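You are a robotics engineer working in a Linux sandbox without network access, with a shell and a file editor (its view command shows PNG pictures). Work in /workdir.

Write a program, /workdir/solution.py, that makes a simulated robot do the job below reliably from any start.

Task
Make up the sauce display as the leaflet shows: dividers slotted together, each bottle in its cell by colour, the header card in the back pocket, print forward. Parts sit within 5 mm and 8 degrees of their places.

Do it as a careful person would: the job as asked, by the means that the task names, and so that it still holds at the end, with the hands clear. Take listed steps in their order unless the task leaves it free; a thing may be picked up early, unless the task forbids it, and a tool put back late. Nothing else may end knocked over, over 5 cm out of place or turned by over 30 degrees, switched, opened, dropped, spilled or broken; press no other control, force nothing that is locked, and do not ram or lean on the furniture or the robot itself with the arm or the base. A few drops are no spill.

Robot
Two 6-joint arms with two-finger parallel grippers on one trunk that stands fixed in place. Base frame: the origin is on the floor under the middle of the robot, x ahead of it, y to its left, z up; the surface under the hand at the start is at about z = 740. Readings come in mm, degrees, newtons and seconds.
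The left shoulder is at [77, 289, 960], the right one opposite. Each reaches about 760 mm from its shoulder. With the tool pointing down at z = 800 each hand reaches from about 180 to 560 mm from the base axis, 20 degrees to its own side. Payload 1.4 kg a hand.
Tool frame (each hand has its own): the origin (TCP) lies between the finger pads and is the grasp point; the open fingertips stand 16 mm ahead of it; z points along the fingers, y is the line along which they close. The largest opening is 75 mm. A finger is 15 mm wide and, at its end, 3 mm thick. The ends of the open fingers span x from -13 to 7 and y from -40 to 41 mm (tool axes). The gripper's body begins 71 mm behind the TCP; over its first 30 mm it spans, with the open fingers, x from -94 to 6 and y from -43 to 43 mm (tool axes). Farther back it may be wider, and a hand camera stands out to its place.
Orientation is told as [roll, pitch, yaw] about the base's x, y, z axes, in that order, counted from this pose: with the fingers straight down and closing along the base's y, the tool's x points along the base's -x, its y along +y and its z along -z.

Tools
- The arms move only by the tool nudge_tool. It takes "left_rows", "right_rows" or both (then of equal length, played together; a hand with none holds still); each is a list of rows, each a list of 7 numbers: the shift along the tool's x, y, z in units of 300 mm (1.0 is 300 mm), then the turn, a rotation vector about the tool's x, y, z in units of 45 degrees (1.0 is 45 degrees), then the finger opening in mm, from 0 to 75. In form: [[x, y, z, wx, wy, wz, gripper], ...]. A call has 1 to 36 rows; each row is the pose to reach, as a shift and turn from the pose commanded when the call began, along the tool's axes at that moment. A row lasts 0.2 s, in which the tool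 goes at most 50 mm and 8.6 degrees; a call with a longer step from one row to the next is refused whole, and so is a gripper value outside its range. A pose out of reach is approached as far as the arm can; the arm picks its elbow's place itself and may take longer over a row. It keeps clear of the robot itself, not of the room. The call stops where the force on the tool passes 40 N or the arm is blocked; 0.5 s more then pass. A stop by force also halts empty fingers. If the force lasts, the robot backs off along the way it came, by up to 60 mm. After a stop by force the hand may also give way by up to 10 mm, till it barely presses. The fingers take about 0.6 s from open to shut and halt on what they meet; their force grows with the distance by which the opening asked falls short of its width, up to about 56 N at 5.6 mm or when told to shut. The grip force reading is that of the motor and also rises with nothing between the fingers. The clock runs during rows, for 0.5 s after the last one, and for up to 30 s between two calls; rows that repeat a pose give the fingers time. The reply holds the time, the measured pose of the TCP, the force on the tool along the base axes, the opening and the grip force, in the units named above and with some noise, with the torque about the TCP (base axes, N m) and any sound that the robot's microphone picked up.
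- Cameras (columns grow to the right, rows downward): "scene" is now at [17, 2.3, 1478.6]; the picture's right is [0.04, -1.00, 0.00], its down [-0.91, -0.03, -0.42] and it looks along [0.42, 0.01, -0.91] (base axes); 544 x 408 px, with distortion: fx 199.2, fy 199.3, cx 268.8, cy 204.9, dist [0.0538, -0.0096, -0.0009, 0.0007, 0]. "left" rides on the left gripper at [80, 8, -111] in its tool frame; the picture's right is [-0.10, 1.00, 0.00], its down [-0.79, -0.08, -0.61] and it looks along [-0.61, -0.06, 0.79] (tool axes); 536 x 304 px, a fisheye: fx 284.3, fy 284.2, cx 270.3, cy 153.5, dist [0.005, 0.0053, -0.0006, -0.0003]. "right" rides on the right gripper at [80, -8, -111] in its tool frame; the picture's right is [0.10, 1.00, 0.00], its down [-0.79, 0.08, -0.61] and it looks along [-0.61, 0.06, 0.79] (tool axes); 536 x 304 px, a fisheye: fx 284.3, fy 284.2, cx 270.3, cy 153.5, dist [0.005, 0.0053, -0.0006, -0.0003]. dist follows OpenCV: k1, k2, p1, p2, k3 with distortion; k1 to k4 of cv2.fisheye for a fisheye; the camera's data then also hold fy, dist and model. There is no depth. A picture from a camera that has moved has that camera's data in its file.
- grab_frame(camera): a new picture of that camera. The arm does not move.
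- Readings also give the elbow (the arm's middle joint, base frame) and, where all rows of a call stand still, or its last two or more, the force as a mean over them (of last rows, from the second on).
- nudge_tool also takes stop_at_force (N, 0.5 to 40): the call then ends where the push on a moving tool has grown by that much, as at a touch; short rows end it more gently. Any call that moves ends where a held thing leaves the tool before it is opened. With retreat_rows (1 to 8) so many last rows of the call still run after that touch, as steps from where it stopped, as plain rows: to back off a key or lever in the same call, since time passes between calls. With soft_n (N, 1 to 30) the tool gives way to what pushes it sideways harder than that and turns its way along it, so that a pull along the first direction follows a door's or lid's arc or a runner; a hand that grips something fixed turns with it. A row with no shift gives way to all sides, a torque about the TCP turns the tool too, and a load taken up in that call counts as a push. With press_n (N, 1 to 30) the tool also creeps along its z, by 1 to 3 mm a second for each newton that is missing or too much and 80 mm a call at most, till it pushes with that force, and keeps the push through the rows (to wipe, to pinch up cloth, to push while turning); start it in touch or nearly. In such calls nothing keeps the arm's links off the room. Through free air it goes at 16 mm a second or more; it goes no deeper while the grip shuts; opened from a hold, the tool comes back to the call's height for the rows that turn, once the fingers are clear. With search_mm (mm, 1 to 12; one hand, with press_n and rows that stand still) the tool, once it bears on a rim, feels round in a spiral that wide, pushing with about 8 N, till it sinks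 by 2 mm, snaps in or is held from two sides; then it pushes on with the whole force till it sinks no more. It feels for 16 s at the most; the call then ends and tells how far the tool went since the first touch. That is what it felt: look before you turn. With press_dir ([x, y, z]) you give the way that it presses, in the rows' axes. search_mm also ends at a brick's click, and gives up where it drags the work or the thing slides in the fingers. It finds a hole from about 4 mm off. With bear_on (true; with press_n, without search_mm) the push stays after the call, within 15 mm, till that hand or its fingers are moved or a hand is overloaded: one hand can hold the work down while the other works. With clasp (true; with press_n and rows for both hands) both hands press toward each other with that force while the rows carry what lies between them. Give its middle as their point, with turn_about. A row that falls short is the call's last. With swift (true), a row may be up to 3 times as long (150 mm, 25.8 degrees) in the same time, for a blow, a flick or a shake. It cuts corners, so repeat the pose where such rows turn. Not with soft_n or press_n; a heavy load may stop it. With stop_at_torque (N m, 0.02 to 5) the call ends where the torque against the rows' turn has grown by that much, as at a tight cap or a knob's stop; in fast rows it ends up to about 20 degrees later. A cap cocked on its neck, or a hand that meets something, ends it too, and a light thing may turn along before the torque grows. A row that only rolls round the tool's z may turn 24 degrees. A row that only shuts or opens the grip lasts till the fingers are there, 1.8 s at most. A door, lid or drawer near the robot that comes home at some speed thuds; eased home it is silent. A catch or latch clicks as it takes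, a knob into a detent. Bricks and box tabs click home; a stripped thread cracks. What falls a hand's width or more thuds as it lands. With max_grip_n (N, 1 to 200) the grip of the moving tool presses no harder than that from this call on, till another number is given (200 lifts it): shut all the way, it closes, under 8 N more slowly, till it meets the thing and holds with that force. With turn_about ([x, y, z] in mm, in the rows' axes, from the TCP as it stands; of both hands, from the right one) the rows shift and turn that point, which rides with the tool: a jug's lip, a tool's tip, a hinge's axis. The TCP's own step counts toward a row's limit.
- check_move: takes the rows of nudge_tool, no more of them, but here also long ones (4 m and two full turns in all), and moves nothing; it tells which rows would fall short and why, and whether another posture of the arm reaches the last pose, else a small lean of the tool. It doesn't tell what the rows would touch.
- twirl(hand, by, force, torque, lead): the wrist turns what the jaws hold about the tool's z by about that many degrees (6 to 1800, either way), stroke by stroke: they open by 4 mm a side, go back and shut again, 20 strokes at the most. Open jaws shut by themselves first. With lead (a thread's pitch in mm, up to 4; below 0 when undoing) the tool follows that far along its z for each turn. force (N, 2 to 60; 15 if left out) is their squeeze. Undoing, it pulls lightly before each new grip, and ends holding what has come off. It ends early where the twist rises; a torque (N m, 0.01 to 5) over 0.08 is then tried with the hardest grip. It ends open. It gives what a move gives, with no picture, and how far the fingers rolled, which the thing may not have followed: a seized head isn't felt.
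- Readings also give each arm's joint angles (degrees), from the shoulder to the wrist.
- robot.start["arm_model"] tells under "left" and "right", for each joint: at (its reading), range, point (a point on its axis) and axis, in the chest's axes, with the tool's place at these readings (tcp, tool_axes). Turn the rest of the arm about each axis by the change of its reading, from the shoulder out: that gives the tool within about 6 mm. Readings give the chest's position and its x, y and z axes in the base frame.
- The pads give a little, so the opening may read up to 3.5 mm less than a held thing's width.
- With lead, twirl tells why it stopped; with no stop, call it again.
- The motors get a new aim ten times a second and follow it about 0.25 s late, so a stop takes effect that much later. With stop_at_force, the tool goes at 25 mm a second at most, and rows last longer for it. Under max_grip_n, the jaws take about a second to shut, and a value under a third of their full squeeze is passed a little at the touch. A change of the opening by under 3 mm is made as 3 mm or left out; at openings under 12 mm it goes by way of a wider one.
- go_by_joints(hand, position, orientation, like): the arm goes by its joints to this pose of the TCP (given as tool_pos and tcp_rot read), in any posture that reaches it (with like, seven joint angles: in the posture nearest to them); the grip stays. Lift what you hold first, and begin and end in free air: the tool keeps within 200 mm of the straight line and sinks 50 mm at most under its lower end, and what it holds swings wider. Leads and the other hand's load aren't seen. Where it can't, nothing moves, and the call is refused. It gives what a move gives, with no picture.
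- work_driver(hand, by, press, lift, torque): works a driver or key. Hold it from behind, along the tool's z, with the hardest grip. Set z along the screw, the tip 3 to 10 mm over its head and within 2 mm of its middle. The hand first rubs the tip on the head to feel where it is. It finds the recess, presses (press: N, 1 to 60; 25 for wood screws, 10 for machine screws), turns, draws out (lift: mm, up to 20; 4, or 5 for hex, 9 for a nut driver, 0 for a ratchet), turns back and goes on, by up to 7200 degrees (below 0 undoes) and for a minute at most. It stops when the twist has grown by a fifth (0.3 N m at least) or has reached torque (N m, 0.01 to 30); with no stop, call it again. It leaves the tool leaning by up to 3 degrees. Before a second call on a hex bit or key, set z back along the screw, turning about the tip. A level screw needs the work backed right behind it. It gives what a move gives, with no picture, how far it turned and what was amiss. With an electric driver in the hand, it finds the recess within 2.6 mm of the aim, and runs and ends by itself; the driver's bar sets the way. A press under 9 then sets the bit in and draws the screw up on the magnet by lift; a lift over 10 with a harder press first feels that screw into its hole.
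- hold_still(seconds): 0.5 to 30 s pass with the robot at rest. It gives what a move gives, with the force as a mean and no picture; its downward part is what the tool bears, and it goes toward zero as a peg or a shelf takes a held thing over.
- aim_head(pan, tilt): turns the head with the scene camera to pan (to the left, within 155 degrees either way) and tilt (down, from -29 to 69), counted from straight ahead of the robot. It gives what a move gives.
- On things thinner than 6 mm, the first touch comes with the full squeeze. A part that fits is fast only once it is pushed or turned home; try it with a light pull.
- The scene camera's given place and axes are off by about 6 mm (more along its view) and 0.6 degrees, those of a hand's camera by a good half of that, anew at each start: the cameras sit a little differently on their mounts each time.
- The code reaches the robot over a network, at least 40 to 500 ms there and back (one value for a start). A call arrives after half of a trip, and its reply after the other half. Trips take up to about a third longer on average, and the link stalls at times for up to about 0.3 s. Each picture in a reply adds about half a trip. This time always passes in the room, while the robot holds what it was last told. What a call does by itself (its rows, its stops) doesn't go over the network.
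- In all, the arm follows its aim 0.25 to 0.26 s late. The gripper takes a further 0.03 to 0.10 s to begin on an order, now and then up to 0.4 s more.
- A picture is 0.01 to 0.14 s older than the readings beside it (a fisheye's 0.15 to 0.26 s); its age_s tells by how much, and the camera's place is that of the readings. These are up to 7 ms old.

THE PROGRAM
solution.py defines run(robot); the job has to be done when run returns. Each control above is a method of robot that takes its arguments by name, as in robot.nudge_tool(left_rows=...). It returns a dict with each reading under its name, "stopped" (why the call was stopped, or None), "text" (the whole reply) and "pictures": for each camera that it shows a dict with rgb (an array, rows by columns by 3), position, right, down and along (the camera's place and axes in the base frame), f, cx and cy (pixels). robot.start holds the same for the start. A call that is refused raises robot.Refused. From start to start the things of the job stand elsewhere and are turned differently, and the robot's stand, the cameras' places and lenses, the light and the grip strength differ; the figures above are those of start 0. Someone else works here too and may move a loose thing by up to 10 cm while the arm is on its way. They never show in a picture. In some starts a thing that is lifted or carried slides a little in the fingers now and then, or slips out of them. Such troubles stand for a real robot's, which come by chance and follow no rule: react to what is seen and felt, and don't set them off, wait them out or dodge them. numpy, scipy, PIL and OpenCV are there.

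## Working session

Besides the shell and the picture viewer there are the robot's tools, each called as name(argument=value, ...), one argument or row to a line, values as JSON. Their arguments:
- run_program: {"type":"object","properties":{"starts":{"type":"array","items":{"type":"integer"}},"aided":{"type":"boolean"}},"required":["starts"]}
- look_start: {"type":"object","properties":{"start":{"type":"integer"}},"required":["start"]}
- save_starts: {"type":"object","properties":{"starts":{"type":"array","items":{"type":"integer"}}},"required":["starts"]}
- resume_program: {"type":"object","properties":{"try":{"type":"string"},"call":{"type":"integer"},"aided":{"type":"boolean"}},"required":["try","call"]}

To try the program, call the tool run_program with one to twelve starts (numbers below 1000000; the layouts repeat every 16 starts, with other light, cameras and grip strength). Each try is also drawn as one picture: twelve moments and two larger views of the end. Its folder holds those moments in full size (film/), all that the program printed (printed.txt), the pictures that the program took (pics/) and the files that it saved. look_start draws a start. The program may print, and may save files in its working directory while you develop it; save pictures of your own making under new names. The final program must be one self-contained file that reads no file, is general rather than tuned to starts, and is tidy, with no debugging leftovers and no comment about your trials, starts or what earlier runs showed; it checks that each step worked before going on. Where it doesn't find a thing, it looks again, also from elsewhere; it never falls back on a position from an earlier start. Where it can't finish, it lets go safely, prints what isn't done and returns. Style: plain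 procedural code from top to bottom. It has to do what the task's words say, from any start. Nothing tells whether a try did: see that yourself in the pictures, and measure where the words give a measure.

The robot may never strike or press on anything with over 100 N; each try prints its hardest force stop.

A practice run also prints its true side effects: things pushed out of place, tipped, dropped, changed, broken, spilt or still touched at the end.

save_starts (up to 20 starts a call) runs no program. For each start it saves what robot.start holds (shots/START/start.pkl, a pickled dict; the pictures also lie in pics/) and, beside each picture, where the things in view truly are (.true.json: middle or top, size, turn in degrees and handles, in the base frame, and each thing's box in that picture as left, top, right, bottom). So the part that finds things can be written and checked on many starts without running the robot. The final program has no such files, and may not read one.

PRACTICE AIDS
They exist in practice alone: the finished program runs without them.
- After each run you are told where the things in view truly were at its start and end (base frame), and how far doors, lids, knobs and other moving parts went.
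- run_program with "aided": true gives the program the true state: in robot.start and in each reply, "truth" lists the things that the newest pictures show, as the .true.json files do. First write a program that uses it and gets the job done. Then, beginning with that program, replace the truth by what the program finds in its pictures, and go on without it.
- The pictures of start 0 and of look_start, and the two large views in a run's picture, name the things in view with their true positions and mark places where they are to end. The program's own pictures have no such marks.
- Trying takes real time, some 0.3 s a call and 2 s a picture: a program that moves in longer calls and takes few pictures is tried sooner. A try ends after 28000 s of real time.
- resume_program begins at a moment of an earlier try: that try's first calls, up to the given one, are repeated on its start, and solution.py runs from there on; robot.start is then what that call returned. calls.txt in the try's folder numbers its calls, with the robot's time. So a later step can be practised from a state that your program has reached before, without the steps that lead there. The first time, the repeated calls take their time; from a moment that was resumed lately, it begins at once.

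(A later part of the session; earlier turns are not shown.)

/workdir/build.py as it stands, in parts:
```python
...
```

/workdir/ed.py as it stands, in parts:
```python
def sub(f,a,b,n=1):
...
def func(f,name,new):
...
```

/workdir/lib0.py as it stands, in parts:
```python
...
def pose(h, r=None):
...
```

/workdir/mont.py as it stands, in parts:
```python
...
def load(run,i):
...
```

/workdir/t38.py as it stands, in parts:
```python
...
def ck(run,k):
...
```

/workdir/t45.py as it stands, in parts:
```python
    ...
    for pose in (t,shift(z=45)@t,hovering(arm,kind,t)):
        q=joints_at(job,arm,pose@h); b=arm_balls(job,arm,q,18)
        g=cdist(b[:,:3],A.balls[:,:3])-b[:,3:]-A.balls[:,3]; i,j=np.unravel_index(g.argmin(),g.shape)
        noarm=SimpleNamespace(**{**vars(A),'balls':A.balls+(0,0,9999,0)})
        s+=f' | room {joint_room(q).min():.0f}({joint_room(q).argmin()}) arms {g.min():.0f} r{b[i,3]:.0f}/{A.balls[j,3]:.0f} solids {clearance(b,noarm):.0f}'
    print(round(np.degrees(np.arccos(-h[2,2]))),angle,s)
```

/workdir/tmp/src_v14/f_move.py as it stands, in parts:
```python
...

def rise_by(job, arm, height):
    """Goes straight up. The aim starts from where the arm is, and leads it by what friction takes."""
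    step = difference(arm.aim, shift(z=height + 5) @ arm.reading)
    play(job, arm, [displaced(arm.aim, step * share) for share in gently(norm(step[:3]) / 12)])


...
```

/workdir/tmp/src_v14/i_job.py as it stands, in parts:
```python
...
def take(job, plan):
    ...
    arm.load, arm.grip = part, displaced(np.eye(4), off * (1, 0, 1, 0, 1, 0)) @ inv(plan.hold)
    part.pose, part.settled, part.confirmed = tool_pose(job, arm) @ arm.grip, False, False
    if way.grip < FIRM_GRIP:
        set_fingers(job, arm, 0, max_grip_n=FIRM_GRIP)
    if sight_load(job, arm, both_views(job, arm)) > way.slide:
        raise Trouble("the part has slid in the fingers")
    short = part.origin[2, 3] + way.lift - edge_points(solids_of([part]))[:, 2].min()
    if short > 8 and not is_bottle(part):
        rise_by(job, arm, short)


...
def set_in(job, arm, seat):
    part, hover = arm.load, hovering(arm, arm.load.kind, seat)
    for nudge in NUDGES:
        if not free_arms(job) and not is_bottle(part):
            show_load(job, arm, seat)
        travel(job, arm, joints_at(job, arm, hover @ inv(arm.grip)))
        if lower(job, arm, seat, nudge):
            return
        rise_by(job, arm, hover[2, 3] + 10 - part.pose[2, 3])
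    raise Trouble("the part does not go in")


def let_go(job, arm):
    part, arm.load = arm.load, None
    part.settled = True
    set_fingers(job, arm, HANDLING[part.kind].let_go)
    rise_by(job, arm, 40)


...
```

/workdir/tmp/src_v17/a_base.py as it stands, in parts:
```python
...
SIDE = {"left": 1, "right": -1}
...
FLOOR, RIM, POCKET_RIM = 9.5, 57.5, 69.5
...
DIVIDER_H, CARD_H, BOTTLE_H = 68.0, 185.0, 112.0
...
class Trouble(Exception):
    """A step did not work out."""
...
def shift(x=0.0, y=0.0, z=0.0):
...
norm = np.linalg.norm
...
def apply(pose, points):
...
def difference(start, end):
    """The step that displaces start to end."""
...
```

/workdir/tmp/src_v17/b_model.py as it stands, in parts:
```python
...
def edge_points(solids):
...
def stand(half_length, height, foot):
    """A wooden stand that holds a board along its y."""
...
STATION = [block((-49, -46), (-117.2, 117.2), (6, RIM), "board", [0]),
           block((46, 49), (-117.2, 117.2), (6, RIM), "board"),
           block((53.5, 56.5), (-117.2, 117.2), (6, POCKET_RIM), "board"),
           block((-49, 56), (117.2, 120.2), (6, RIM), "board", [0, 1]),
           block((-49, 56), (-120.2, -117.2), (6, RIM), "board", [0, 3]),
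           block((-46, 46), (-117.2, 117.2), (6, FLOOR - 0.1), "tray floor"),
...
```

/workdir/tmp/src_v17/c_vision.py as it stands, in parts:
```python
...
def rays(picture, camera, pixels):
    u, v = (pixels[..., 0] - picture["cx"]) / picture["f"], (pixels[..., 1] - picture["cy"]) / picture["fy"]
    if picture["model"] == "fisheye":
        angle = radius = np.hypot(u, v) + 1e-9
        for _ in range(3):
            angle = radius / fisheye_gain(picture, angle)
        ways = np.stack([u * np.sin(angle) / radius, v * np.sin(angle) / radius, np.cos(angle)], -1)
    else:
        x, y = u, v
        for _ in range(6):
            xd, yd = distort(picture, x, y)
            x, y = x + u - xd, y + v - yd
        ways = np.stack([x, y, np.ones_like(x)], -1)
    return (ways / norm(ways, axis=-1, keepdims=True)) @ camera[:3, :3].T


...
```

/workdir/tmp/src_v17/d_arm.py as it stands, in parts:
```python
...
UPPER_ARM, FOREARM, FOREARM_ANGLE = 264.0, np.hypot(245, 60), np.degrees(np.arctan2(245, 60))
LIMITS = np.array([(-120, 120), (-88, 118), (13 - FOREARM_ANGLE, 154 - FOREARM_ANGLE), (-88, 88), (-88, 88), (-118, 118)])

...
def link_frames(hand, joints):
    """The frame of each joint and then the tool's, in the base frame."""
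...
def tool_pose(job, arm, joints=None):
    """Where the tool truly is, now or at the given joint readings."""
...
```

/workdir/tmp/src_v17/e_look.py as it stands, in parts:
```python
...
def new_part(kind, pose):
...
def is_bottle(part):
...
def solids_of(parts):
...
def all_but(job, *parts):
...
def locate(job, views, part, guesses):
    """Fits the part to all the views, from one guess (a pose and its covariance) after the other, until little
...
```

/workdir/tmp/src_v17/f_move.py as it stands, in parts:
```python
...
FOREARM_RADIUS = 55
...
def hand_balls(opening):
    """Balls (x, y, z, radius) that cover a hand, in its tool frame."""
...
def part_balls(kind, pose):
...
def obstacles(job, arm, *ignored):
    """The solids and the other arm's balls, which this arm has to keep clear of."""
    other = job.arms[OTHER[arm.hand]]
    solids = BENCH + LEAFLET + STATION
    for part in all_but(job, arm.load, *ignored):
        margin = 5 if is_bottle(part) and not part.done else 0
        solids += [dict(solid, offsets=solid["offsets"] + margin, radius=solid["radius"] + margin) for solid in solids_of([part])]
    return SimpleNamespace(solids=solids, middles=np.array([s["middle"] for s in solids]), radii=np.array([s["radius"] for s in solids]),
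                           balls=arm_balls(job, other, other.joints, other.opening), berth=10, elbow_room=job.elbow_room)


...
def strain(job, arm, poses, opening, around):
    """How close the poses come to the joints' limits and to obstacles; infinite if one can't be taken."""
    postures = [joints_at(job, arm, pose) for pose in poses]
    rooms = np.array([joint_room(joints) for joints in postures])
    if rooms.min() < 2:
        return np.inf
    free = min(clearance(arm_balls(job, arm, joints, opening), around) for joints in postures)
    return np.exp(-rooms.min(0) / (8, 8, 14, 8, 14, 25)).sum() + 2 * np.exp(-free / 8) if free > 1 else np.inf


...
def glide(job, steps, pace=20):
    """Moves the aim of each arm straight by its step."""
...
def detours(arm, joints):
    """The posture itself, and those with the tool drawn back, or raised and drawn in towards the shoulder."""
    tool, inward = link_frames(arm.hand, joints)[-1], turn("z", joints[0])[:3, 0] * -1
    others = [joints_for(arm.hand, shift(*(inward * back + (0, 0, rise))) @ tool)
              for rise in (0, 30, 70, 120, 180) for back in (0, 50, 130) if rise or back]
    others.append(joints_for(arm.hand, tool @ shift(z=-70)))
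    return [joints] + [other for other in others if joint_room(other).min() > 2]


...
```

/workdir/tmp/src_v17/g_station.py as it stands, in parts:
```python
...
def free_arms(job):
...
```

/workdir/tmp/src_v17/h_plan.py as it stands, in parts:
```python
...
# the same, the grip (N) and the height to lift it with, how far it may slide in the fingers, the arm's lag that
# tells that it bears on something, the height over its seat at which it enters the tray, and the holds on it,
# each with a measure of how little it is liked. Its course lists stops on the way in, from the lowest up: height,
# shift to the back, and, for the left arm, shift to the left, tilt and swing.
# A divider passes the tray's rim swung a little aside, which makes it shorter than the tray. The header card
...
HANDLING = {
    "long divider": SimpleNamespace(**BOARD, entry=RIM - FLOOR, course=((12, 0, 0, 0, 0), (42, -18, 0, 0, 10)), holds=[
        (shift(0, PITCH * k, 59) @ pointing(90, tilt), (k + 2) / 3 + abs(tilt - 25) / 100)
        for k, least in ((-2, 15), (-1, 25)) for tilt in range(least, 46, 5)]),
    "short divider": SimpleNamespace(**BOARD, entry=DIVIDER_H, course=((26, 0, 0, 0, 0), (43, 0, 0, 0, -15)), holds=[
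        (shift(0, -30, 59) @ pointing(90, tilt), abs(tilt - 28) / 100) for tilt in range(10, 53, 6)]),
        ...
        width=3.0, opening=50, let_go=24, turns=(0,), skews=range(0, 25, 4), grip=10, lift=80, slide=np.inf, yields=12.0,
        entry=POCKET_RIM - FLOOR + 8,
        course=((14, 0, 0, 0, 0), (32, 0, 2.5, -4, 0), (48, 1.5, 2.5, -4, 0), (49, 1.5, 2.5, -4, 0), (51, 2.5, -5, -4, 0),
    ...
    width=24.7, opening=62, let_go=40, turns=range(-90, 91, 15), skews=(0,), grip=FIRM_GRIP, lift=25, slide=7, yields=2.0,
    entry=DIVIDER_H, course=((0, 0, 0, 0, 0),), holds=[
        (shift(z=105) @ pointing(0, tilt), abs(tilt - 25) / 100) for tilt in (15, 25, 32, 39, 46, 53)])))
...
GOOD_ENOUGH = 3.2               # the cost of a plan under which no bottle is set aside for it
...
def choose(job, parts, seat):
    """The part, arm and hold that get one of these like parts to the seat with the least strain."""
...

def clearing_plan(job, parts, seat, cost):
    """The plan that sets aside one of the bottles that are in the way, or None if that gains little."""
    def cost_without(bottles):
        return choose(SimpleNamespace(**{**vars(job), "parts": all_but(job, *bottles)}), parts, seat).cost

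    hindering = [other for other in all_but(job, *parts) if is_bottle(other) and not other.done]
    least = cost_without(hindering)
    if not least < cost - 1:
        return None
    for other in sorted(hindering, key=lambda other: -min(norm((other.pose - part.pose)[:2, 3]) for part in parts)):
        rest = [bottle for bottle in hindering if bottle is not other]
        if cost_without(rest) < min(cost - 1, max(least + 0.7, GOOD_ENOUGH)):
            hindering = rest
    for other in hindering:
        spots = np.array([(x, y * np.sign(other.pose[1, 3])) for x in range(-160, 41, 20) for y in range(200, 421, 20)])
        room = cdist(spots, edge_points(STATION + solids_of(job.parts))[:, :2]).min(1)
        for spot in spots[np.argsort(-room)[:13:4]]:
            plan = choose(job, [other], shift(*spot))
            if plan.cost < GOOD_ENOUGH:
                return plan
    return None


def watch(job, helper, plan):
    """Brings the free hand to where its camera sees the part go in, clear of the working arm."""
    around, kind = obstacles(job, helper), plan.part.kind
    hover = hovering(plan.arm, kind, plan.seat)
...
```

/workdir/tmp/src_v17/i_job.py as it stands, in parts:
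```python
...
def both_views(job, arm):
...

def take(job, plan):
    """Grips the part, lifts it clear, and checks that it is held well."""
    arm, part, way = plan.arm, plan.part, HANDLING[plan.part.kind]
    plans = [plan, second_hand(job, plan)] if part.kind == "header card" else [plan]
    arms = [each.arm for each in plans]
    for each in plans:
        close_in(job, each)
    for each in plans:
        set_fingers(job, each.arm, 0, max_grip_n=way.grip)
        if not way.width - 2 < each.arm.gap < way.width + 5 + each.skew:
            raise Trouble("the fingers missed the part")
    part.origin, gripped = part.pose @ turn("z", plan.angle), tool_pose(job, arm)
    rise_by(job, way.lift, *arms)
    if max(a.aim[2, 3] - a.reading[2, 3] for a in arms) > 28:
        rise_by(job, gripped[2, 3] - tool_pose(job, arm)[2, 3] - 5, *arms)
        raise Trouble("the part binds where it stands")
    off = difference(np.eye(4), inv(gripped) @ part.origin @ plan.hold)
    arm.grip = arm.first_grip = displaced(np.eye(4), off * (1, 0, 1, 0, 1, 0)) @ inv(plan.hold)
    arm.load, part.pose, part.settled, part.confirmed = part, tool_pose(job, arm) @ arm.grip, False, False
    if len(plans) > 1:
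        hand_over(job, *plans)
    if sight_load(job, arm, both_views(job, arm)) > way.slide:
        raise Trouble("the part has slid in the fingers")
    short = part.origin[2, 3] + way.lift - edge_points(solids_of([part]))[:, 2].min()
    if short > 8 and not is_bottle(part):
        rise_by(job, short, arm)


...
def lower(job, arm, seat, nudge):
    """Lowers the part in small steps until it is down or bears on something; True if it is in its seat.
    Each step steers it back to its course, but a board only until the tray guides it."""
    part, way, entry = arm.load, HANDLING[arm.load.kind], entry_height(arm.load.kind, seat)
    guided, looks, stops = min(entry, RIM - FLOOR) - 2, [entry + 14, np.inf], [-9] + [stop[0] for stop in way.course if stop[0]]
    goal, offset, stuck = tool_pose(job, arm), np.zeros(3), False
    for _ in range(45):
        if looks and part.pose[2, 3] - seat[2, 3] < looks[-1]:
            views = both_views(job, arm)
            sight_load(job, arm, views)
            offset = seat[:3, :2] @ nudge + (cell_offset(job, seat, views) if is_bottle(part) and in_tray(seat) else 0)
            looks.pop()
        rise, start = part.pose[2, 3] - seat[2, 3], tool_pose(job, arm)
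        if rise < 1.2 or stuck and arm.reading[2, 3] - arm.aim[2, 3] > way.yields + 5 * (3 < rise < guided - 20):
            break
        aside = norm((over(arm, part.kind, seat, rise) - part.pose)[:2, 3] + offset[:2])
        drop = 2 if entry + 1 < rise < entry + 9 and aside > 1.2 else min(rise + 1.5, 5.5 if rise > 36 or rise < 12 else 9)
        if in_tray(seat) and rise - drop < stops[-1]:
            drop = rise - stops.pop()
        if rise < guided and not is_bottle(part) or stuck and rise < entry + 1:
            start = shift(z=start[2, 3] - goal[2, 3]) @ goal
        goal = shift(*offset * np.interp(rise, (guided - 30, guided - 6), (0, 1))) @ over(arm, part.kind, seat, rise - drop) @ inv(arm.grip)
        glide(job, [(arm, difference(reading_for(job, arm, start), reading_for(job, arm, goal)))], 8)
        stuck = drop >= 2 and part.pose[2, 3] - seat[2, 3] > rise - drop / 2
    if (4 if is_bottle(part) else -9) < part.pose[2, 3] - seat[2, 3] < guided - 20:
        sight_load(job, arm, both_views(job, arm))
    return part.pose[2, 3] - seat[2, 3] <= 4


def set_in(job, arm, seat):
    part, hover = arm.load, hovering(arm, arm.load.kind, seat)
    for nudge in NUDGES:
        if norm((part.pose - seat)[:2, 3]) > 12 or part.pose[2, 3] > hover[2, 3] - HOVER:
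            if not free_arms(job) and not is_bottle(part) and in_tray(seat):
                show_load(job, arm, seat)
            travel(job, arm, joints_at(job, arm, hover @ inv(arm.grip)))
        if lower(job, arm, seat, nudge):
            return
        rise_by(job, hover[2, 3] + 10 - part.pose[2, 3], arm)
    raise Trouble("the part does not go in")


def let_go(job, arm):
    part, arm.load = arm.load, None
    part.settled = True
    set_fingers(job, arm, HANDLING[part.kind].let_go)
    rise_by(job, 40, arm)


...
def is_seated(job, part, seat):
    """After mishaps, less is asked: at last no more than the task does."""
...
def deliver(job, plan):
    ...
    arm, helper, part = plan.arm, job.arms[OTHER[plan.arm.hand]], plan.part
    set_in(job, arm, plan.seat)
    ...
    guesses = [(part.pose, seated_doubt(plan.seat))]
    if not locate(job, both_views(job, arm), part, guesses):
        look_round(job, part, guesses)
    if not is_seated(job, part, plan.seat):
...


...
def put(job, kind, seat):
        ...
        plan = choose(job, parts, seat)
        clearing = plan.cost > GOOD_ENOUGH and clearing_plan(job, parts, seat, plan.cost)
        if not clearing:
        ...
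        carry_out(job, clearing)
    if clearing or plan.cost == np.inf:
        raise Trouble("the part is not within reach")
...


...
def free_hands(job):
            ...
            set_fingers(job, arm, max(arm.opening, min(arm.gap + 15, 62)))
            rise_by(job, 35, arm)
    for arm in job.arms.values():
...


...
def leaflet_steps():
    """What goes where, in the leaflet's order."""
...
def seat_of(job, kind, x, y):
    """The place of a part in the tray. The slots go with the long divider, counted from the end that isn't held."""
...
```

```bash
cd /workdir; cat > e4.py <<'E'
from ed import *
# swing limit towards the trunk
sub('d','''LIMITS = np.array([(-120, 120), (-88, 118), (13 - FOREARM_ANGLE, 154 - FOREARM_ANGLE), (-88, 88), (-88, 88), (-118, 118)])''',
'''# The left arm's range; swung farther inward, its forearm would meet the trunk.
LIMITS = np.array([(-68, 120), (-88, 118), (13 - FOREARM_ANGLE, 154 - FOREARM_ANGLE), (-88, 88), (-88, 88), (-118, 118)])''')
func('d','joint_room','''
def joint_room(hand, joints):
    joints = joints * (SIDE[hand], 1, 1, 1, 1, 1)
    return np.minimum(joints - LIMITS[:, 0], LIMITS[:, 1] - joints)
''')
sub('f','joint_room(joints) for','joint_room(arm.hand, joints) for')
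sub('f','joint_room(other)','joint_room(arm.hand, other)')
# the other arm's load is among the solids
func('f','arm_balls','''
def arm_balls(job, arm, joints, opening, loaded=True):
    """Balls that cover the forearm, the hand with its camera and what it holds, in the bench frame."""
    balls = np.vstack([hand_balls(round(opening)), [*apply(arm.mount, (0, 0, -11)), 18]])
    tool, (elbow, wrist) = tool_pose(job, arm, joints), (job.base @ link_frames(arm.hand, joints))[2:4, :3, 3]
    balls = np.vstack([np.c_[apply(tool, balls[:, :3]), balls[:, 3]], np.c_[np.linspace(elbow, wrist, 6), np.full(6, FOREARM_RADIUS)]])
    return np.vstack([balls, part_balls(arm.load.kind, tool @ arm.grip)]) if arm.load and loaded else balls
''')
sub('f','other.joints, other.opening), berth','other.joints, other.opening, False), berth')
# steering
sub('h','''the height over its seat at which it enters the tray, and the holds on it,
# each with a measure of how little it is liked. Its course lists stops on the way in, from the lowest up: height,
# shift to the back, and, for the left arm, shift to the left, tilt and swing.''','''the heights over its seat at which it enters the tray and from which on
# the tray guides it, and the holds on it, each with a measure of how little it is liked. Its course lists stops on the
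# way in, from the lowest up: height, shift to the back, and, for the left arm, shift to the left, tilt and swing.''')
sub('h','entry=RIM - FLOOR, course','entry=RIM - FLOOR, guided=46, course')
sub('h','entry=DIVIDER_H, course=((26','entry=DIVIDER_H, guided=35, course=((26')
sub('h','entry=POCKET_RIM - FLOOR + 8,','entry=POCKET_RIM - FLOOR + 8, guided=46,')
sub('h','entry=DIVIDER_H, course=((0','entry=DIVIDER_H, guided=0, course=((0')
sub('i','''    guided, looks, stops = min(entry, RIM - FLOOR) - 2,''','''    inside, looks, stops = min(entry, RIM - FLOOR) - 2,''')
sub('i','(3 < rise < guided - 20)','(3 < rise < inside - 20)')
sub('i','if rise < guided and not is_bottle(part) or stuck','if rise < min(way.guided, inside) or stuck')
sub('i','(guided - 30, guided - 6)','(inside - 30, inside - 6)')
sub('i','seat[2, 3] < guided - 20','seat[2, 3] < inside - 20')
# clearing
func('h','clearing_plan','''
def clearing_plan(job, parts, seat, cost):
    """The plan that sets aside one of the bottles that are in the way, or None if that gains little."""
    def cost_without(bottles, *instead):
        return choose(SimpleNamespace(**{**vars(job), "parts": all_but(job, *bottles) + list(instead)}), parts, seat).cost

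    hindering = [other for other in all_but(job, *parts) if is_bottle(other) and not other.done]
    least = cost_without(hindering)
    if not least < cost - 1:
        return None
    wanted = min(cost - 1, max(least + 0.7, GOOD_ENOUGH))
    for other in sorted(hindering, key=lambda other: -min(norm((other.pose - part.pose)[:2, 3]) for part in parts)):
        rest = [bottle for bottle in hindering if bottle is not other]
        if cost_without(rest) < wanted:
            hindering = rest
    for other in hindering:
        spots = np.array([(x, y * np.sign(other.pose[1, 3])) for x in range(-160, 41, 20) for y in range(200, 441, 20)])
        room = cdist(spots, edge_points(STATION + solids_of(job.parts))[:, :2]).min(1)
        for _ in range(6):
            spot = spots[room.argmax()]
            plan = choose(job, [other], shift(*spot))
            if room.max() > 38 and plan.cost < GOOD_ENOUGH and cost_without(hindering, new_part(other.kind, shift(*spot))) < wanted + 0.2:
                return plan
            room[norm(spots - spot, axis=1) < 35] = 0
    return None
''')
sub('i','''    for _ in range(6):
        if len(free_arms(job)) == 2:''','''    for set_aside in range(5):
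        if len(free_arms(job)) == 2:''')
sub('i','clearing = plan.cost > GOOD_ENOUGH and','clearing = set_aside < 4 and plan.cost > GOOD_ENOUGH and')
sub('i','if clearing or plan.cost == np.inf','if plan.cost == np.inf')
# staged lift
sub('i','''    rise_by(job, way.lift, *arms)
    if max(a.aim[2, 3] - a.reading[2, 3] for a in arms) > 28:
        rise_by(job, gripped[2, 3] - tool_pose(job, arm)[2, 3] - 5, *arms)
        raise Trouble("the part binds where it stands")
''','''    lift_out(job, arms, way.lift)
''')
sub('i','''def take(job, plan):''','''def lift_out(job, arms, height):
    """Lifts a gripped part in stages. An arm that is held back also draws towards the robot, which
    wedges a board in its stand. So the aim leads away from the robot, and more so where the part sticks."""
    starts, risen, lead = [arm.reading for arm in arms], 0, 3
    for _ in range(8):
        goal = min(risen + 32, height)
        glide(job, [(arm, difference(arm.aim, shift(lead, 0, goal + 5) @ start)) for arm, start in zip(arms, starts)], 12)
        risen = min((arm.reading - start)[2, 3] for arm, start in zip(arms, starts))
        if risen > height - 12:
            return
        lead += 4 * (risen < goal - 15)
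    glide(job, [(arm, difference(arm.aim, start)) for arm, start in zip(arms, starts)], 8)
    raise Trouble("the part binds where it stands")


def take(job, plan):''')
func('f','rise_by','''
def rise_by(job, arm, height):
    """Goes straight up. The aim starts from where the arm is, and leads it by what friction takes."""
    glide(job, [(arm, difference(arm.aim, shift(z=height + 5) @ arm.reading))], 12)
''')
sub('i','rise_by(job, short, arm)','rise_by(job, arm, short)')
sub('i','rise_by(job, hover[2, 3] + 10 - part.pose[2, 3], arm)','rise_by(job, arm, hover[2, 3] + 10 - part.pose[2, 3])')
sub('i','rise_by(job, 40, arm)','rise_by(job, arm, 40)')
sub('i','rise_by(job, 35, arm)','rise_by(job, arm, 35)')
# second opinion
sub('i','''    if not locate(job, both_views(job, arm), part, guesses):
        look_round''','''    if not (locate(job, both_views(job, arm), part, guesses) and is_seated(job, part, plan.seat)):
        look_round''')
E
python3 e4.py; grep -n 'rise_by\|joint_room' src/*.py t19.py | cut -c1-150; cat t19.py | head -40
cat > t48.py <<'E'
from t38 import *
for run,k in (('019_start81',2),('019_start88',2),('019_start88',4),('019_start90',2),('016_start72',4),('016_start72',5),('019_start89',2)):
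    job=ck(run,k); job.elbow_room=50; t=time.time()
    kind,x,y=leaflet_steps()[k-1]; seat=seat_of(job,kind,x,y); parts=[p for p in job.parts if p.kind==kind and not p.done]; s=''
    for i in range(5):
        plan=choose(job,parts,seat); c=plan.cost>GOOD_ENOUGH and clearing_plan(job,parts,seat,plan.cost); s+=' %.1f'%plan.cost
        if not c: break
        s+=f' {c.part.kind}{c.part.pose[:2,3].round()}>{c.seat[:2,3]}'; c.part.pose=shift(*c.seat[:3,3])
    print(run,k,s,'%.0fs'%(time.time()-t))
E
python3 t48.py
```

```text
src/d_arm.py:41:def joint_room(hand, joints):
src/f_move.py:55:    rooms = np.array([joint_room(arm.hand, joints) for joints in postures])
src/f_move.py:102:def rise_by(job, arm, height):
src/f_move.py:120:    return [joints] + [other for other in others if joint_room(arm.hand, other).min() > 2]
src/i_job.py:91:        rise_by(job, arm, short)
src/i_job.py:159:        rise_by(job, arm, hover[2, 3] + 10 - part.pose[2, 3])
src/i_job.py:167:    rise_by(job, arm, 40)
src/i_job.py:241:            rise_by(job, arm, 35)
t19.py:30:dev.survey=fsurvey; dev.carry_out=fco; dev.rise_by=frise
# offline planning check with true positions and a perfect robot
from dev import *
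import dev
def fake_play(job,moves,**o):
  for arm,aims in moves:
    prev=arm.aim
    for a in aims:
        d=difference(prev,a); assert norm(d[:3])<50 and norm(d[3:])<8.6,d; prev=a
        assert norm(difference(a,within_reach(arm.hand,a)))<1,joints_for(arm.hand,a)
    job.rows+=len(aims)+2.5; arm.aim=arm.reading=aims[-1]; arm.joints=joints_for(arm.hand,arm.aim); arm.gap=arm.opening if arm.opening else job.w; carry_load(job,arm)
dev.play=fake_play; dev.locate=lambda *a:True; dev.look=lambda *a:0
def fsurvey(job):
    for a in job.arms.values(): travel(job,a,parked(a))
_co=carry_out
def fco(job,p):
    kind=p.part.kind; job.w=HANDLING[kind].width
    job.out.append(f"{'*' if p.seat[2,3]<1 else ''}{kind[0]}{p.arm.hand[0].upper()}{np.degrees(np.arccos(-p.hold[2,2])):.0f}{'s%d'%p.skew if p.skew else ''}{'y%d'%p.hold[1,3] if kind[0]=='l' else ''}:{p.cost:.1f}"); _co(job,p)
def fwatch(job,h,p):
    q=h.joints; _w(job,h,p); k=p.part.kind; hv=hovering(p.arm,k,p.seat)
    job.out[-1]+='NOWATCH' if norm(q-h.joints)<1 else 'v%d'%(10*in_view(job,h,tool_pose(job,h),75,new_part(k,hv),solids_of(all_but(job,p.part))+placed(gripper(job.w),hv@p.hold)))
_w=watch; dev.watch=fwatch
def fshow(job,arm,seat):
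    _s(job,arm,seat); h=job.arms[OTHER[arm.hand]]; job.out[-1]+='show%d'%(10*in_view(job,h,tool_pose(job,h),3,arm.load,placed(gripper(3),tool_pose(job,arm))))
_s=show_load; dev.show_load=fshow
def frise(job,h,*arms): fake_play(job,[(arm,[shift(z=h*k/8)@arm.aim for k in range(1,9)]) for arm in arms])
_sh=second_hand
def fsh(job,p):
    a=_sh(job,p); job.out[-1]+=f'+{np.degrees(np.arccos(-a.hold[2,2])):.0f}s{a.skew}:{a.cost:.1f}'; return a
dev.second_hand=fsh
dev.survey=fsurvey; dev.carry_out=fco; dev.rise_by=frise
def one(s):
    T,org=truth_of(s); job=mkjob(); job.base=shift(*-org); job.rows=0; out=[f'L{s} {org[:2]}']; t=time.time()
    job.parts+=[new_part(k,x) for k,x in true_parts(T,org) if k in LEAFLET_ROW]; job.out=out
    dev.print=lambda *a:out.append('!'+str(a[0]))
    for a in job.arms.values(): a.joints=parked(a); a.aim=a.reading=link_frames(a.hand,a.joints)[-1]; a.gap=75
    for kind,x,y in leaflet_steps():
        try: do_step(job,kind,x,y)
        except (Trouble,AssertionError) as e:
            import traceback; out.append(f'!!{kind} {e!r} {[f.name for f in traceback.extract_tb(e.__traceback__)][3:]}'); break
    else: withdraw(job)
019_start81 2  inf red[   2. -202.]>[ -40. -440.] 2.4 3s
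019_start88 2  inf red[-173.  -90.]>[ -80. -440.] 1.6 3s
019_start88 4  6.1 red[-135. -206.]>[ -40. -300.] 6.1 green[ -17. -193.]>[-160. -400.] 1.5 15s
019_start90 2  inf green[ -10. -182.]>[-160. -440.] 1.9 3s
016_start72 4  5.9 red[-134. -206.]>[ -40. -320.] 5.9 green[ -18. -194.]>[-160. -400.] 1.5 16s
016_start72 5  inf red[-134. -207.]>[ -40. -320.] inf green[ -18. -194.]>[-160. -400.] 6.4 13s
019_start89 2  2.5 0s
```

```bash
cd /workdir; sed -i 's/^def frise(job,h,\*arms): .*/def frise(job,arm,h): fake_play(job,[(arm,[shift(z=h*k\/8)@arm.aim for k in range(1,9)])])/' t19.py; tail -8 t19.py; timeout 560 python3 t19.py 2>&1 | cut -c1-330
```

```text
    for kind,x,y in leaflet_steps():
        try: do_step(job,kind,x,y)
        except (Trouble,AssertionError) as e:
            import traceback; out.append(f'!!{kind} {e!r} {[f.name for f in traceback.extract_tb(e.__traceback__)][3:]}'); break
    else: withdraw(job)
    return ' '.join(out)+f' [{time.time()-t:.0f}s, {job.rows*.2:.0f}s]'
from multiprocessing import Pool
print('\n'.join(Pool(2).map(one,list(map(int,sys.argv[1:])) or range(16),1)))
L0 [465.   0.] lL15y-94:0.9v9 sR28:1.0show7 sL22:1.3v9 sR22:1.5v9 sL22:1.6v9 yL32:0.4v7 gL39:0.5v8 gR39:0.5v8 rL39:0.6v8 rR32:0.6v8 yR25:0.5v8 gL25:1.1v8 gR25:1.0v8 rL25:1.2v8 rR25:1.0v8 hL65s12:1.7v8+72s8:0.9v8 [46s, 865s]
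L1 [515. 100.] lL15y-94:1.1v9 sR28:1.7show7 sL22:1.5v9 *gR25:0.2NOWATCH sR28:2.5v9 sL22:1.8v9 yL46:0.4v8 gL39:1.0v8 gR46:0.8v7 rL39:0.8v8 rR46:0.8v7 yR46:0.8v8 gL25:1.0v8 gR46:1.1v7 rL32:1.1v8 rR46:1.1v7 hR89s8:1.7v7+77s20:1.5v7 [44s, 922s]
L2 [515.  50.] lL25y-47:0.9v8 *rR25:0.3 sR40:2.1show9 sL16:1.7v9 sR22:2.3v9 sL40:2.6v9 yL32:0.5v7 gL39:0.6v8 gR39:0.9v7 rL39:0.7v8 rR39:0.8v8 yR39:0.7v8 gL32:1.1v8 gR46:1.0v7 rL25:1.0v8 rR32:1.1v8 hR89s8:1.9v7+81s16:1.3v7 [42s, 904s]
L3 [515. 100.] lL15y-94:1.3v9 sR28:1.4show7 sL28:1.0v9 sR34:2.6v9 sL28:1.2v9 yL32:0.4v8 gL39:0.7v8 gR46:1.1v8 rL39:0.8v8 rR46:0.8v7 yR46:0.9v8 gL25:1.0v8 gR46:1.1v7 rL25:1.0v8 rR46:1.0v7 hR89s8:1.7v7+77s20:1.5v7 [38s, 893s]
L4 [465. 150.] lL15y-94:1.2v9 sR28:1.4show6 sL28:1.3v9 *yR25:0.4NOWATCH sR34:2.1v9 sL22:1.6v9 yL25:0.3v8 gL32:0.6v7 gR39:1.0v7 rL32:0.7v7 rR46:0.6v7 yR46:1.5v8 gL25:1.1v8 gR39:1.3v7 rL25:1.0v8 rR39:1.2v7 hR89:1.2v7+65s20:1.5v7 [48s, 910s]
L5 [515.   0.] lR15y-94:1.1v9 sL28:1.0show8 sR28:1.5v9 sL28:1.6v9 sR28:1.6v9 yL39:0.5v8 gL39:0.8v8 gR39:0.7v8 rL39:0.7v8 rR39:0.7v8 yR39:0.6v8 gL32:1.1v8 gR32:1.0v8 rL25:1.1v8 rR25:1.0v8 hL77s16:2.3v7+85s12:1.2v7 [42s, 885s]
L6 [565.   0.] lR40y-47:3.0v8 sL28:1.7show9 sR34:1.2v9 sL34:2.7v9 sR34:1.7v9 yL53:0.7v8 gL46:1.2v8 gR46:1.1v8 rL46:1.0v7 rR46:1.0v7 yR39:0.7v8 gL39:1.1v8 gR32:1.5v8 rL46:1.0v8 rR32:1.0v8 hL89s20:2.8v6+89s20:1.5v6 [36s, 906s]
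L7 [515.   0.] lL15y-94:1.1v9 sR22:1.8show8 sL34:1.8v9 sR22:1.9v9 sL22:1.9v9 yL39:0.5v8 gL39:0.7v8 gR46:0.7v7 rL39:0.7v8 rR39:0.8v8 yR39:0.6v8 gL32:1.1v8 gR32:1.1v8 rL25:1.1v8 rR32:1.0v8 hL77s16:2.3v7+85s12:1.2v7 [41s, 882s]
L8 [515. 150.] lL15y-94:1.2v9 *rR25:0.2 sR34:1.5show6 sL22:1.8v9 *gR25:0.1NOWATCH sR40:2.3v9 sL22:1.8v9 yL46:0.5v8 gL39:0.8v8 gR53:0.9v8 rL39:1.0v7 rR53:0.9v7 yR53:1.2v8 gL25:1.0v8 gR46:1.1v7 rL32:0.9v8 rR39:1.2v7 hR89s12:1.8v7+77s24:1.7v7 [49s, 954s]
L9 [515. -50.] lR15y-94:1.0v9 sL22:1.9show6 sR34:1.5v9 *yL25:0.2NOWATCH sL28:1.6v9 sR22:2.7v9 yR32:0.4v8 gL39:0.9v7 gR39:0.6v8 rL39:0.8v8 rR39:0.8v8 yL39:0.6v8 gL32:1.2v8 gR32:1.0v8 rL32:1.0v8 rR25:1.0v8 hL89s8:2.0v7+81s16:1.3v7 [47s, 914s]
L10 [465. 150.] lL15y-94:1.2v9 sR28:1.6show6 sL28:1.0v9 sR34:2.7v9 sL22:1.6v9 yL25:0.3v8 gL32:0.6v7 gR39:1.0v7 rL32:0.7v7 rR39:0.7v8 yR46:1.1v8 gL25:1.2v8 gR39:1.2v7 rL25:1.1v8 rR46:1.1v7 hR89:1.2v7+65s20:1.5v7 [41s, 888s]
L11 [515.   0.] lR15y-94:1.1v9 sL22:1.8show8 sR28:1.4v9 sL22:2.0v9 sR34:1.7v9 yL39:0.5v8 gL39:1.0v8 gR39:0.8v8 rL39:0.6v8 rR39:0.7v8 yR39:0.6v8 gL32:1.1v8 gR32:1.1v8 rL32:1.0v8 rR25:1.1v8 hL77s16:2.3v7+85s12:1.2v7 [41s, 880s]
L12 [465.   0.] lR15y-94:0.9v9 sL16:1.5show7 sR16:1.5v9 sL16:1.9v9 sR22:1.8v9 yR32:0.5v8 gL39:0.6v8 gR39:0.5v8 rL39:0.6v8 rR32:0.6v8 yL25:0.6v8 gL25:1.0v8 gR25:1.0v8 rL25:1.1v8 rR25:1.0v8 hL65s12:1.7v8+72s8:0.9v8 [48s, 878s]
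L13 [515.   0.] lL15y-94:1.1v9 sR28:1.0show8 sL28:1.5v9 sR28:1.2v9 sL22:1.8v9 yL46:0.5v8 gL39:0.8v8 gR39:0.7v8 rL39:0.7v8 rR39:0.9v8 yR32:0.8v8 gL32:1.2v8 gR32:1.1v8 rL32:1.0v8 rR25:1.1v8 hL77s16:2.3v7+85s12:1.2v7 [46s, 880s]
L14 [565. -50.] lR25y-94:2.0v9 sL34:1.2show9 sR34:1.6v9 *rL32:0.3NOWATCH sL34:1.3v9 sR34:2.5v9 yL53:0.7v8 gL53:1.1v8 gR46:1.2v8 rL46:0.8v7 rR39:1.0v7 yR39:0.6v8 gL46:1.1v8 gR46:1.2v8 rL46:1.1v8 rR32:1.0v8 hL89s20:2.6v6+89s20:1.6v6 [42s, 931s]
L15 [465. 100.] lR15y-94:1.1v9 sL22:1.5show8 sR28:1.6v9 sL16:1.6v9 sR28:2.2v9 yL25:0.6v8 gL32:0.7v7 gR39:0.6v8 rL32:0.6v7 rR39:0.6v8 yR39:0.9v8 gL25:1.0v8 gR32:1.1v8 rL25:1.1v8 rR32:1.1v8 hR85:1.4v7+65s16:1.3v7 [45s, 874s]
```

```bash
cd /workdir; cat > e4.py <<'E'
from ed import *
sub('i','''    if plan.cost == np.inf:
        raise Trouble("the part is not within reach")''','''    if plan.cost == np.inf:
        job.elbow_room = max(job.elbow_room - 15, 0)
        raise Trouble("the part is not within reach")''')
E
python3 e4.py; python3 build.py dev; cp -r src tmp/src_v18
```

```text
(no output)
```

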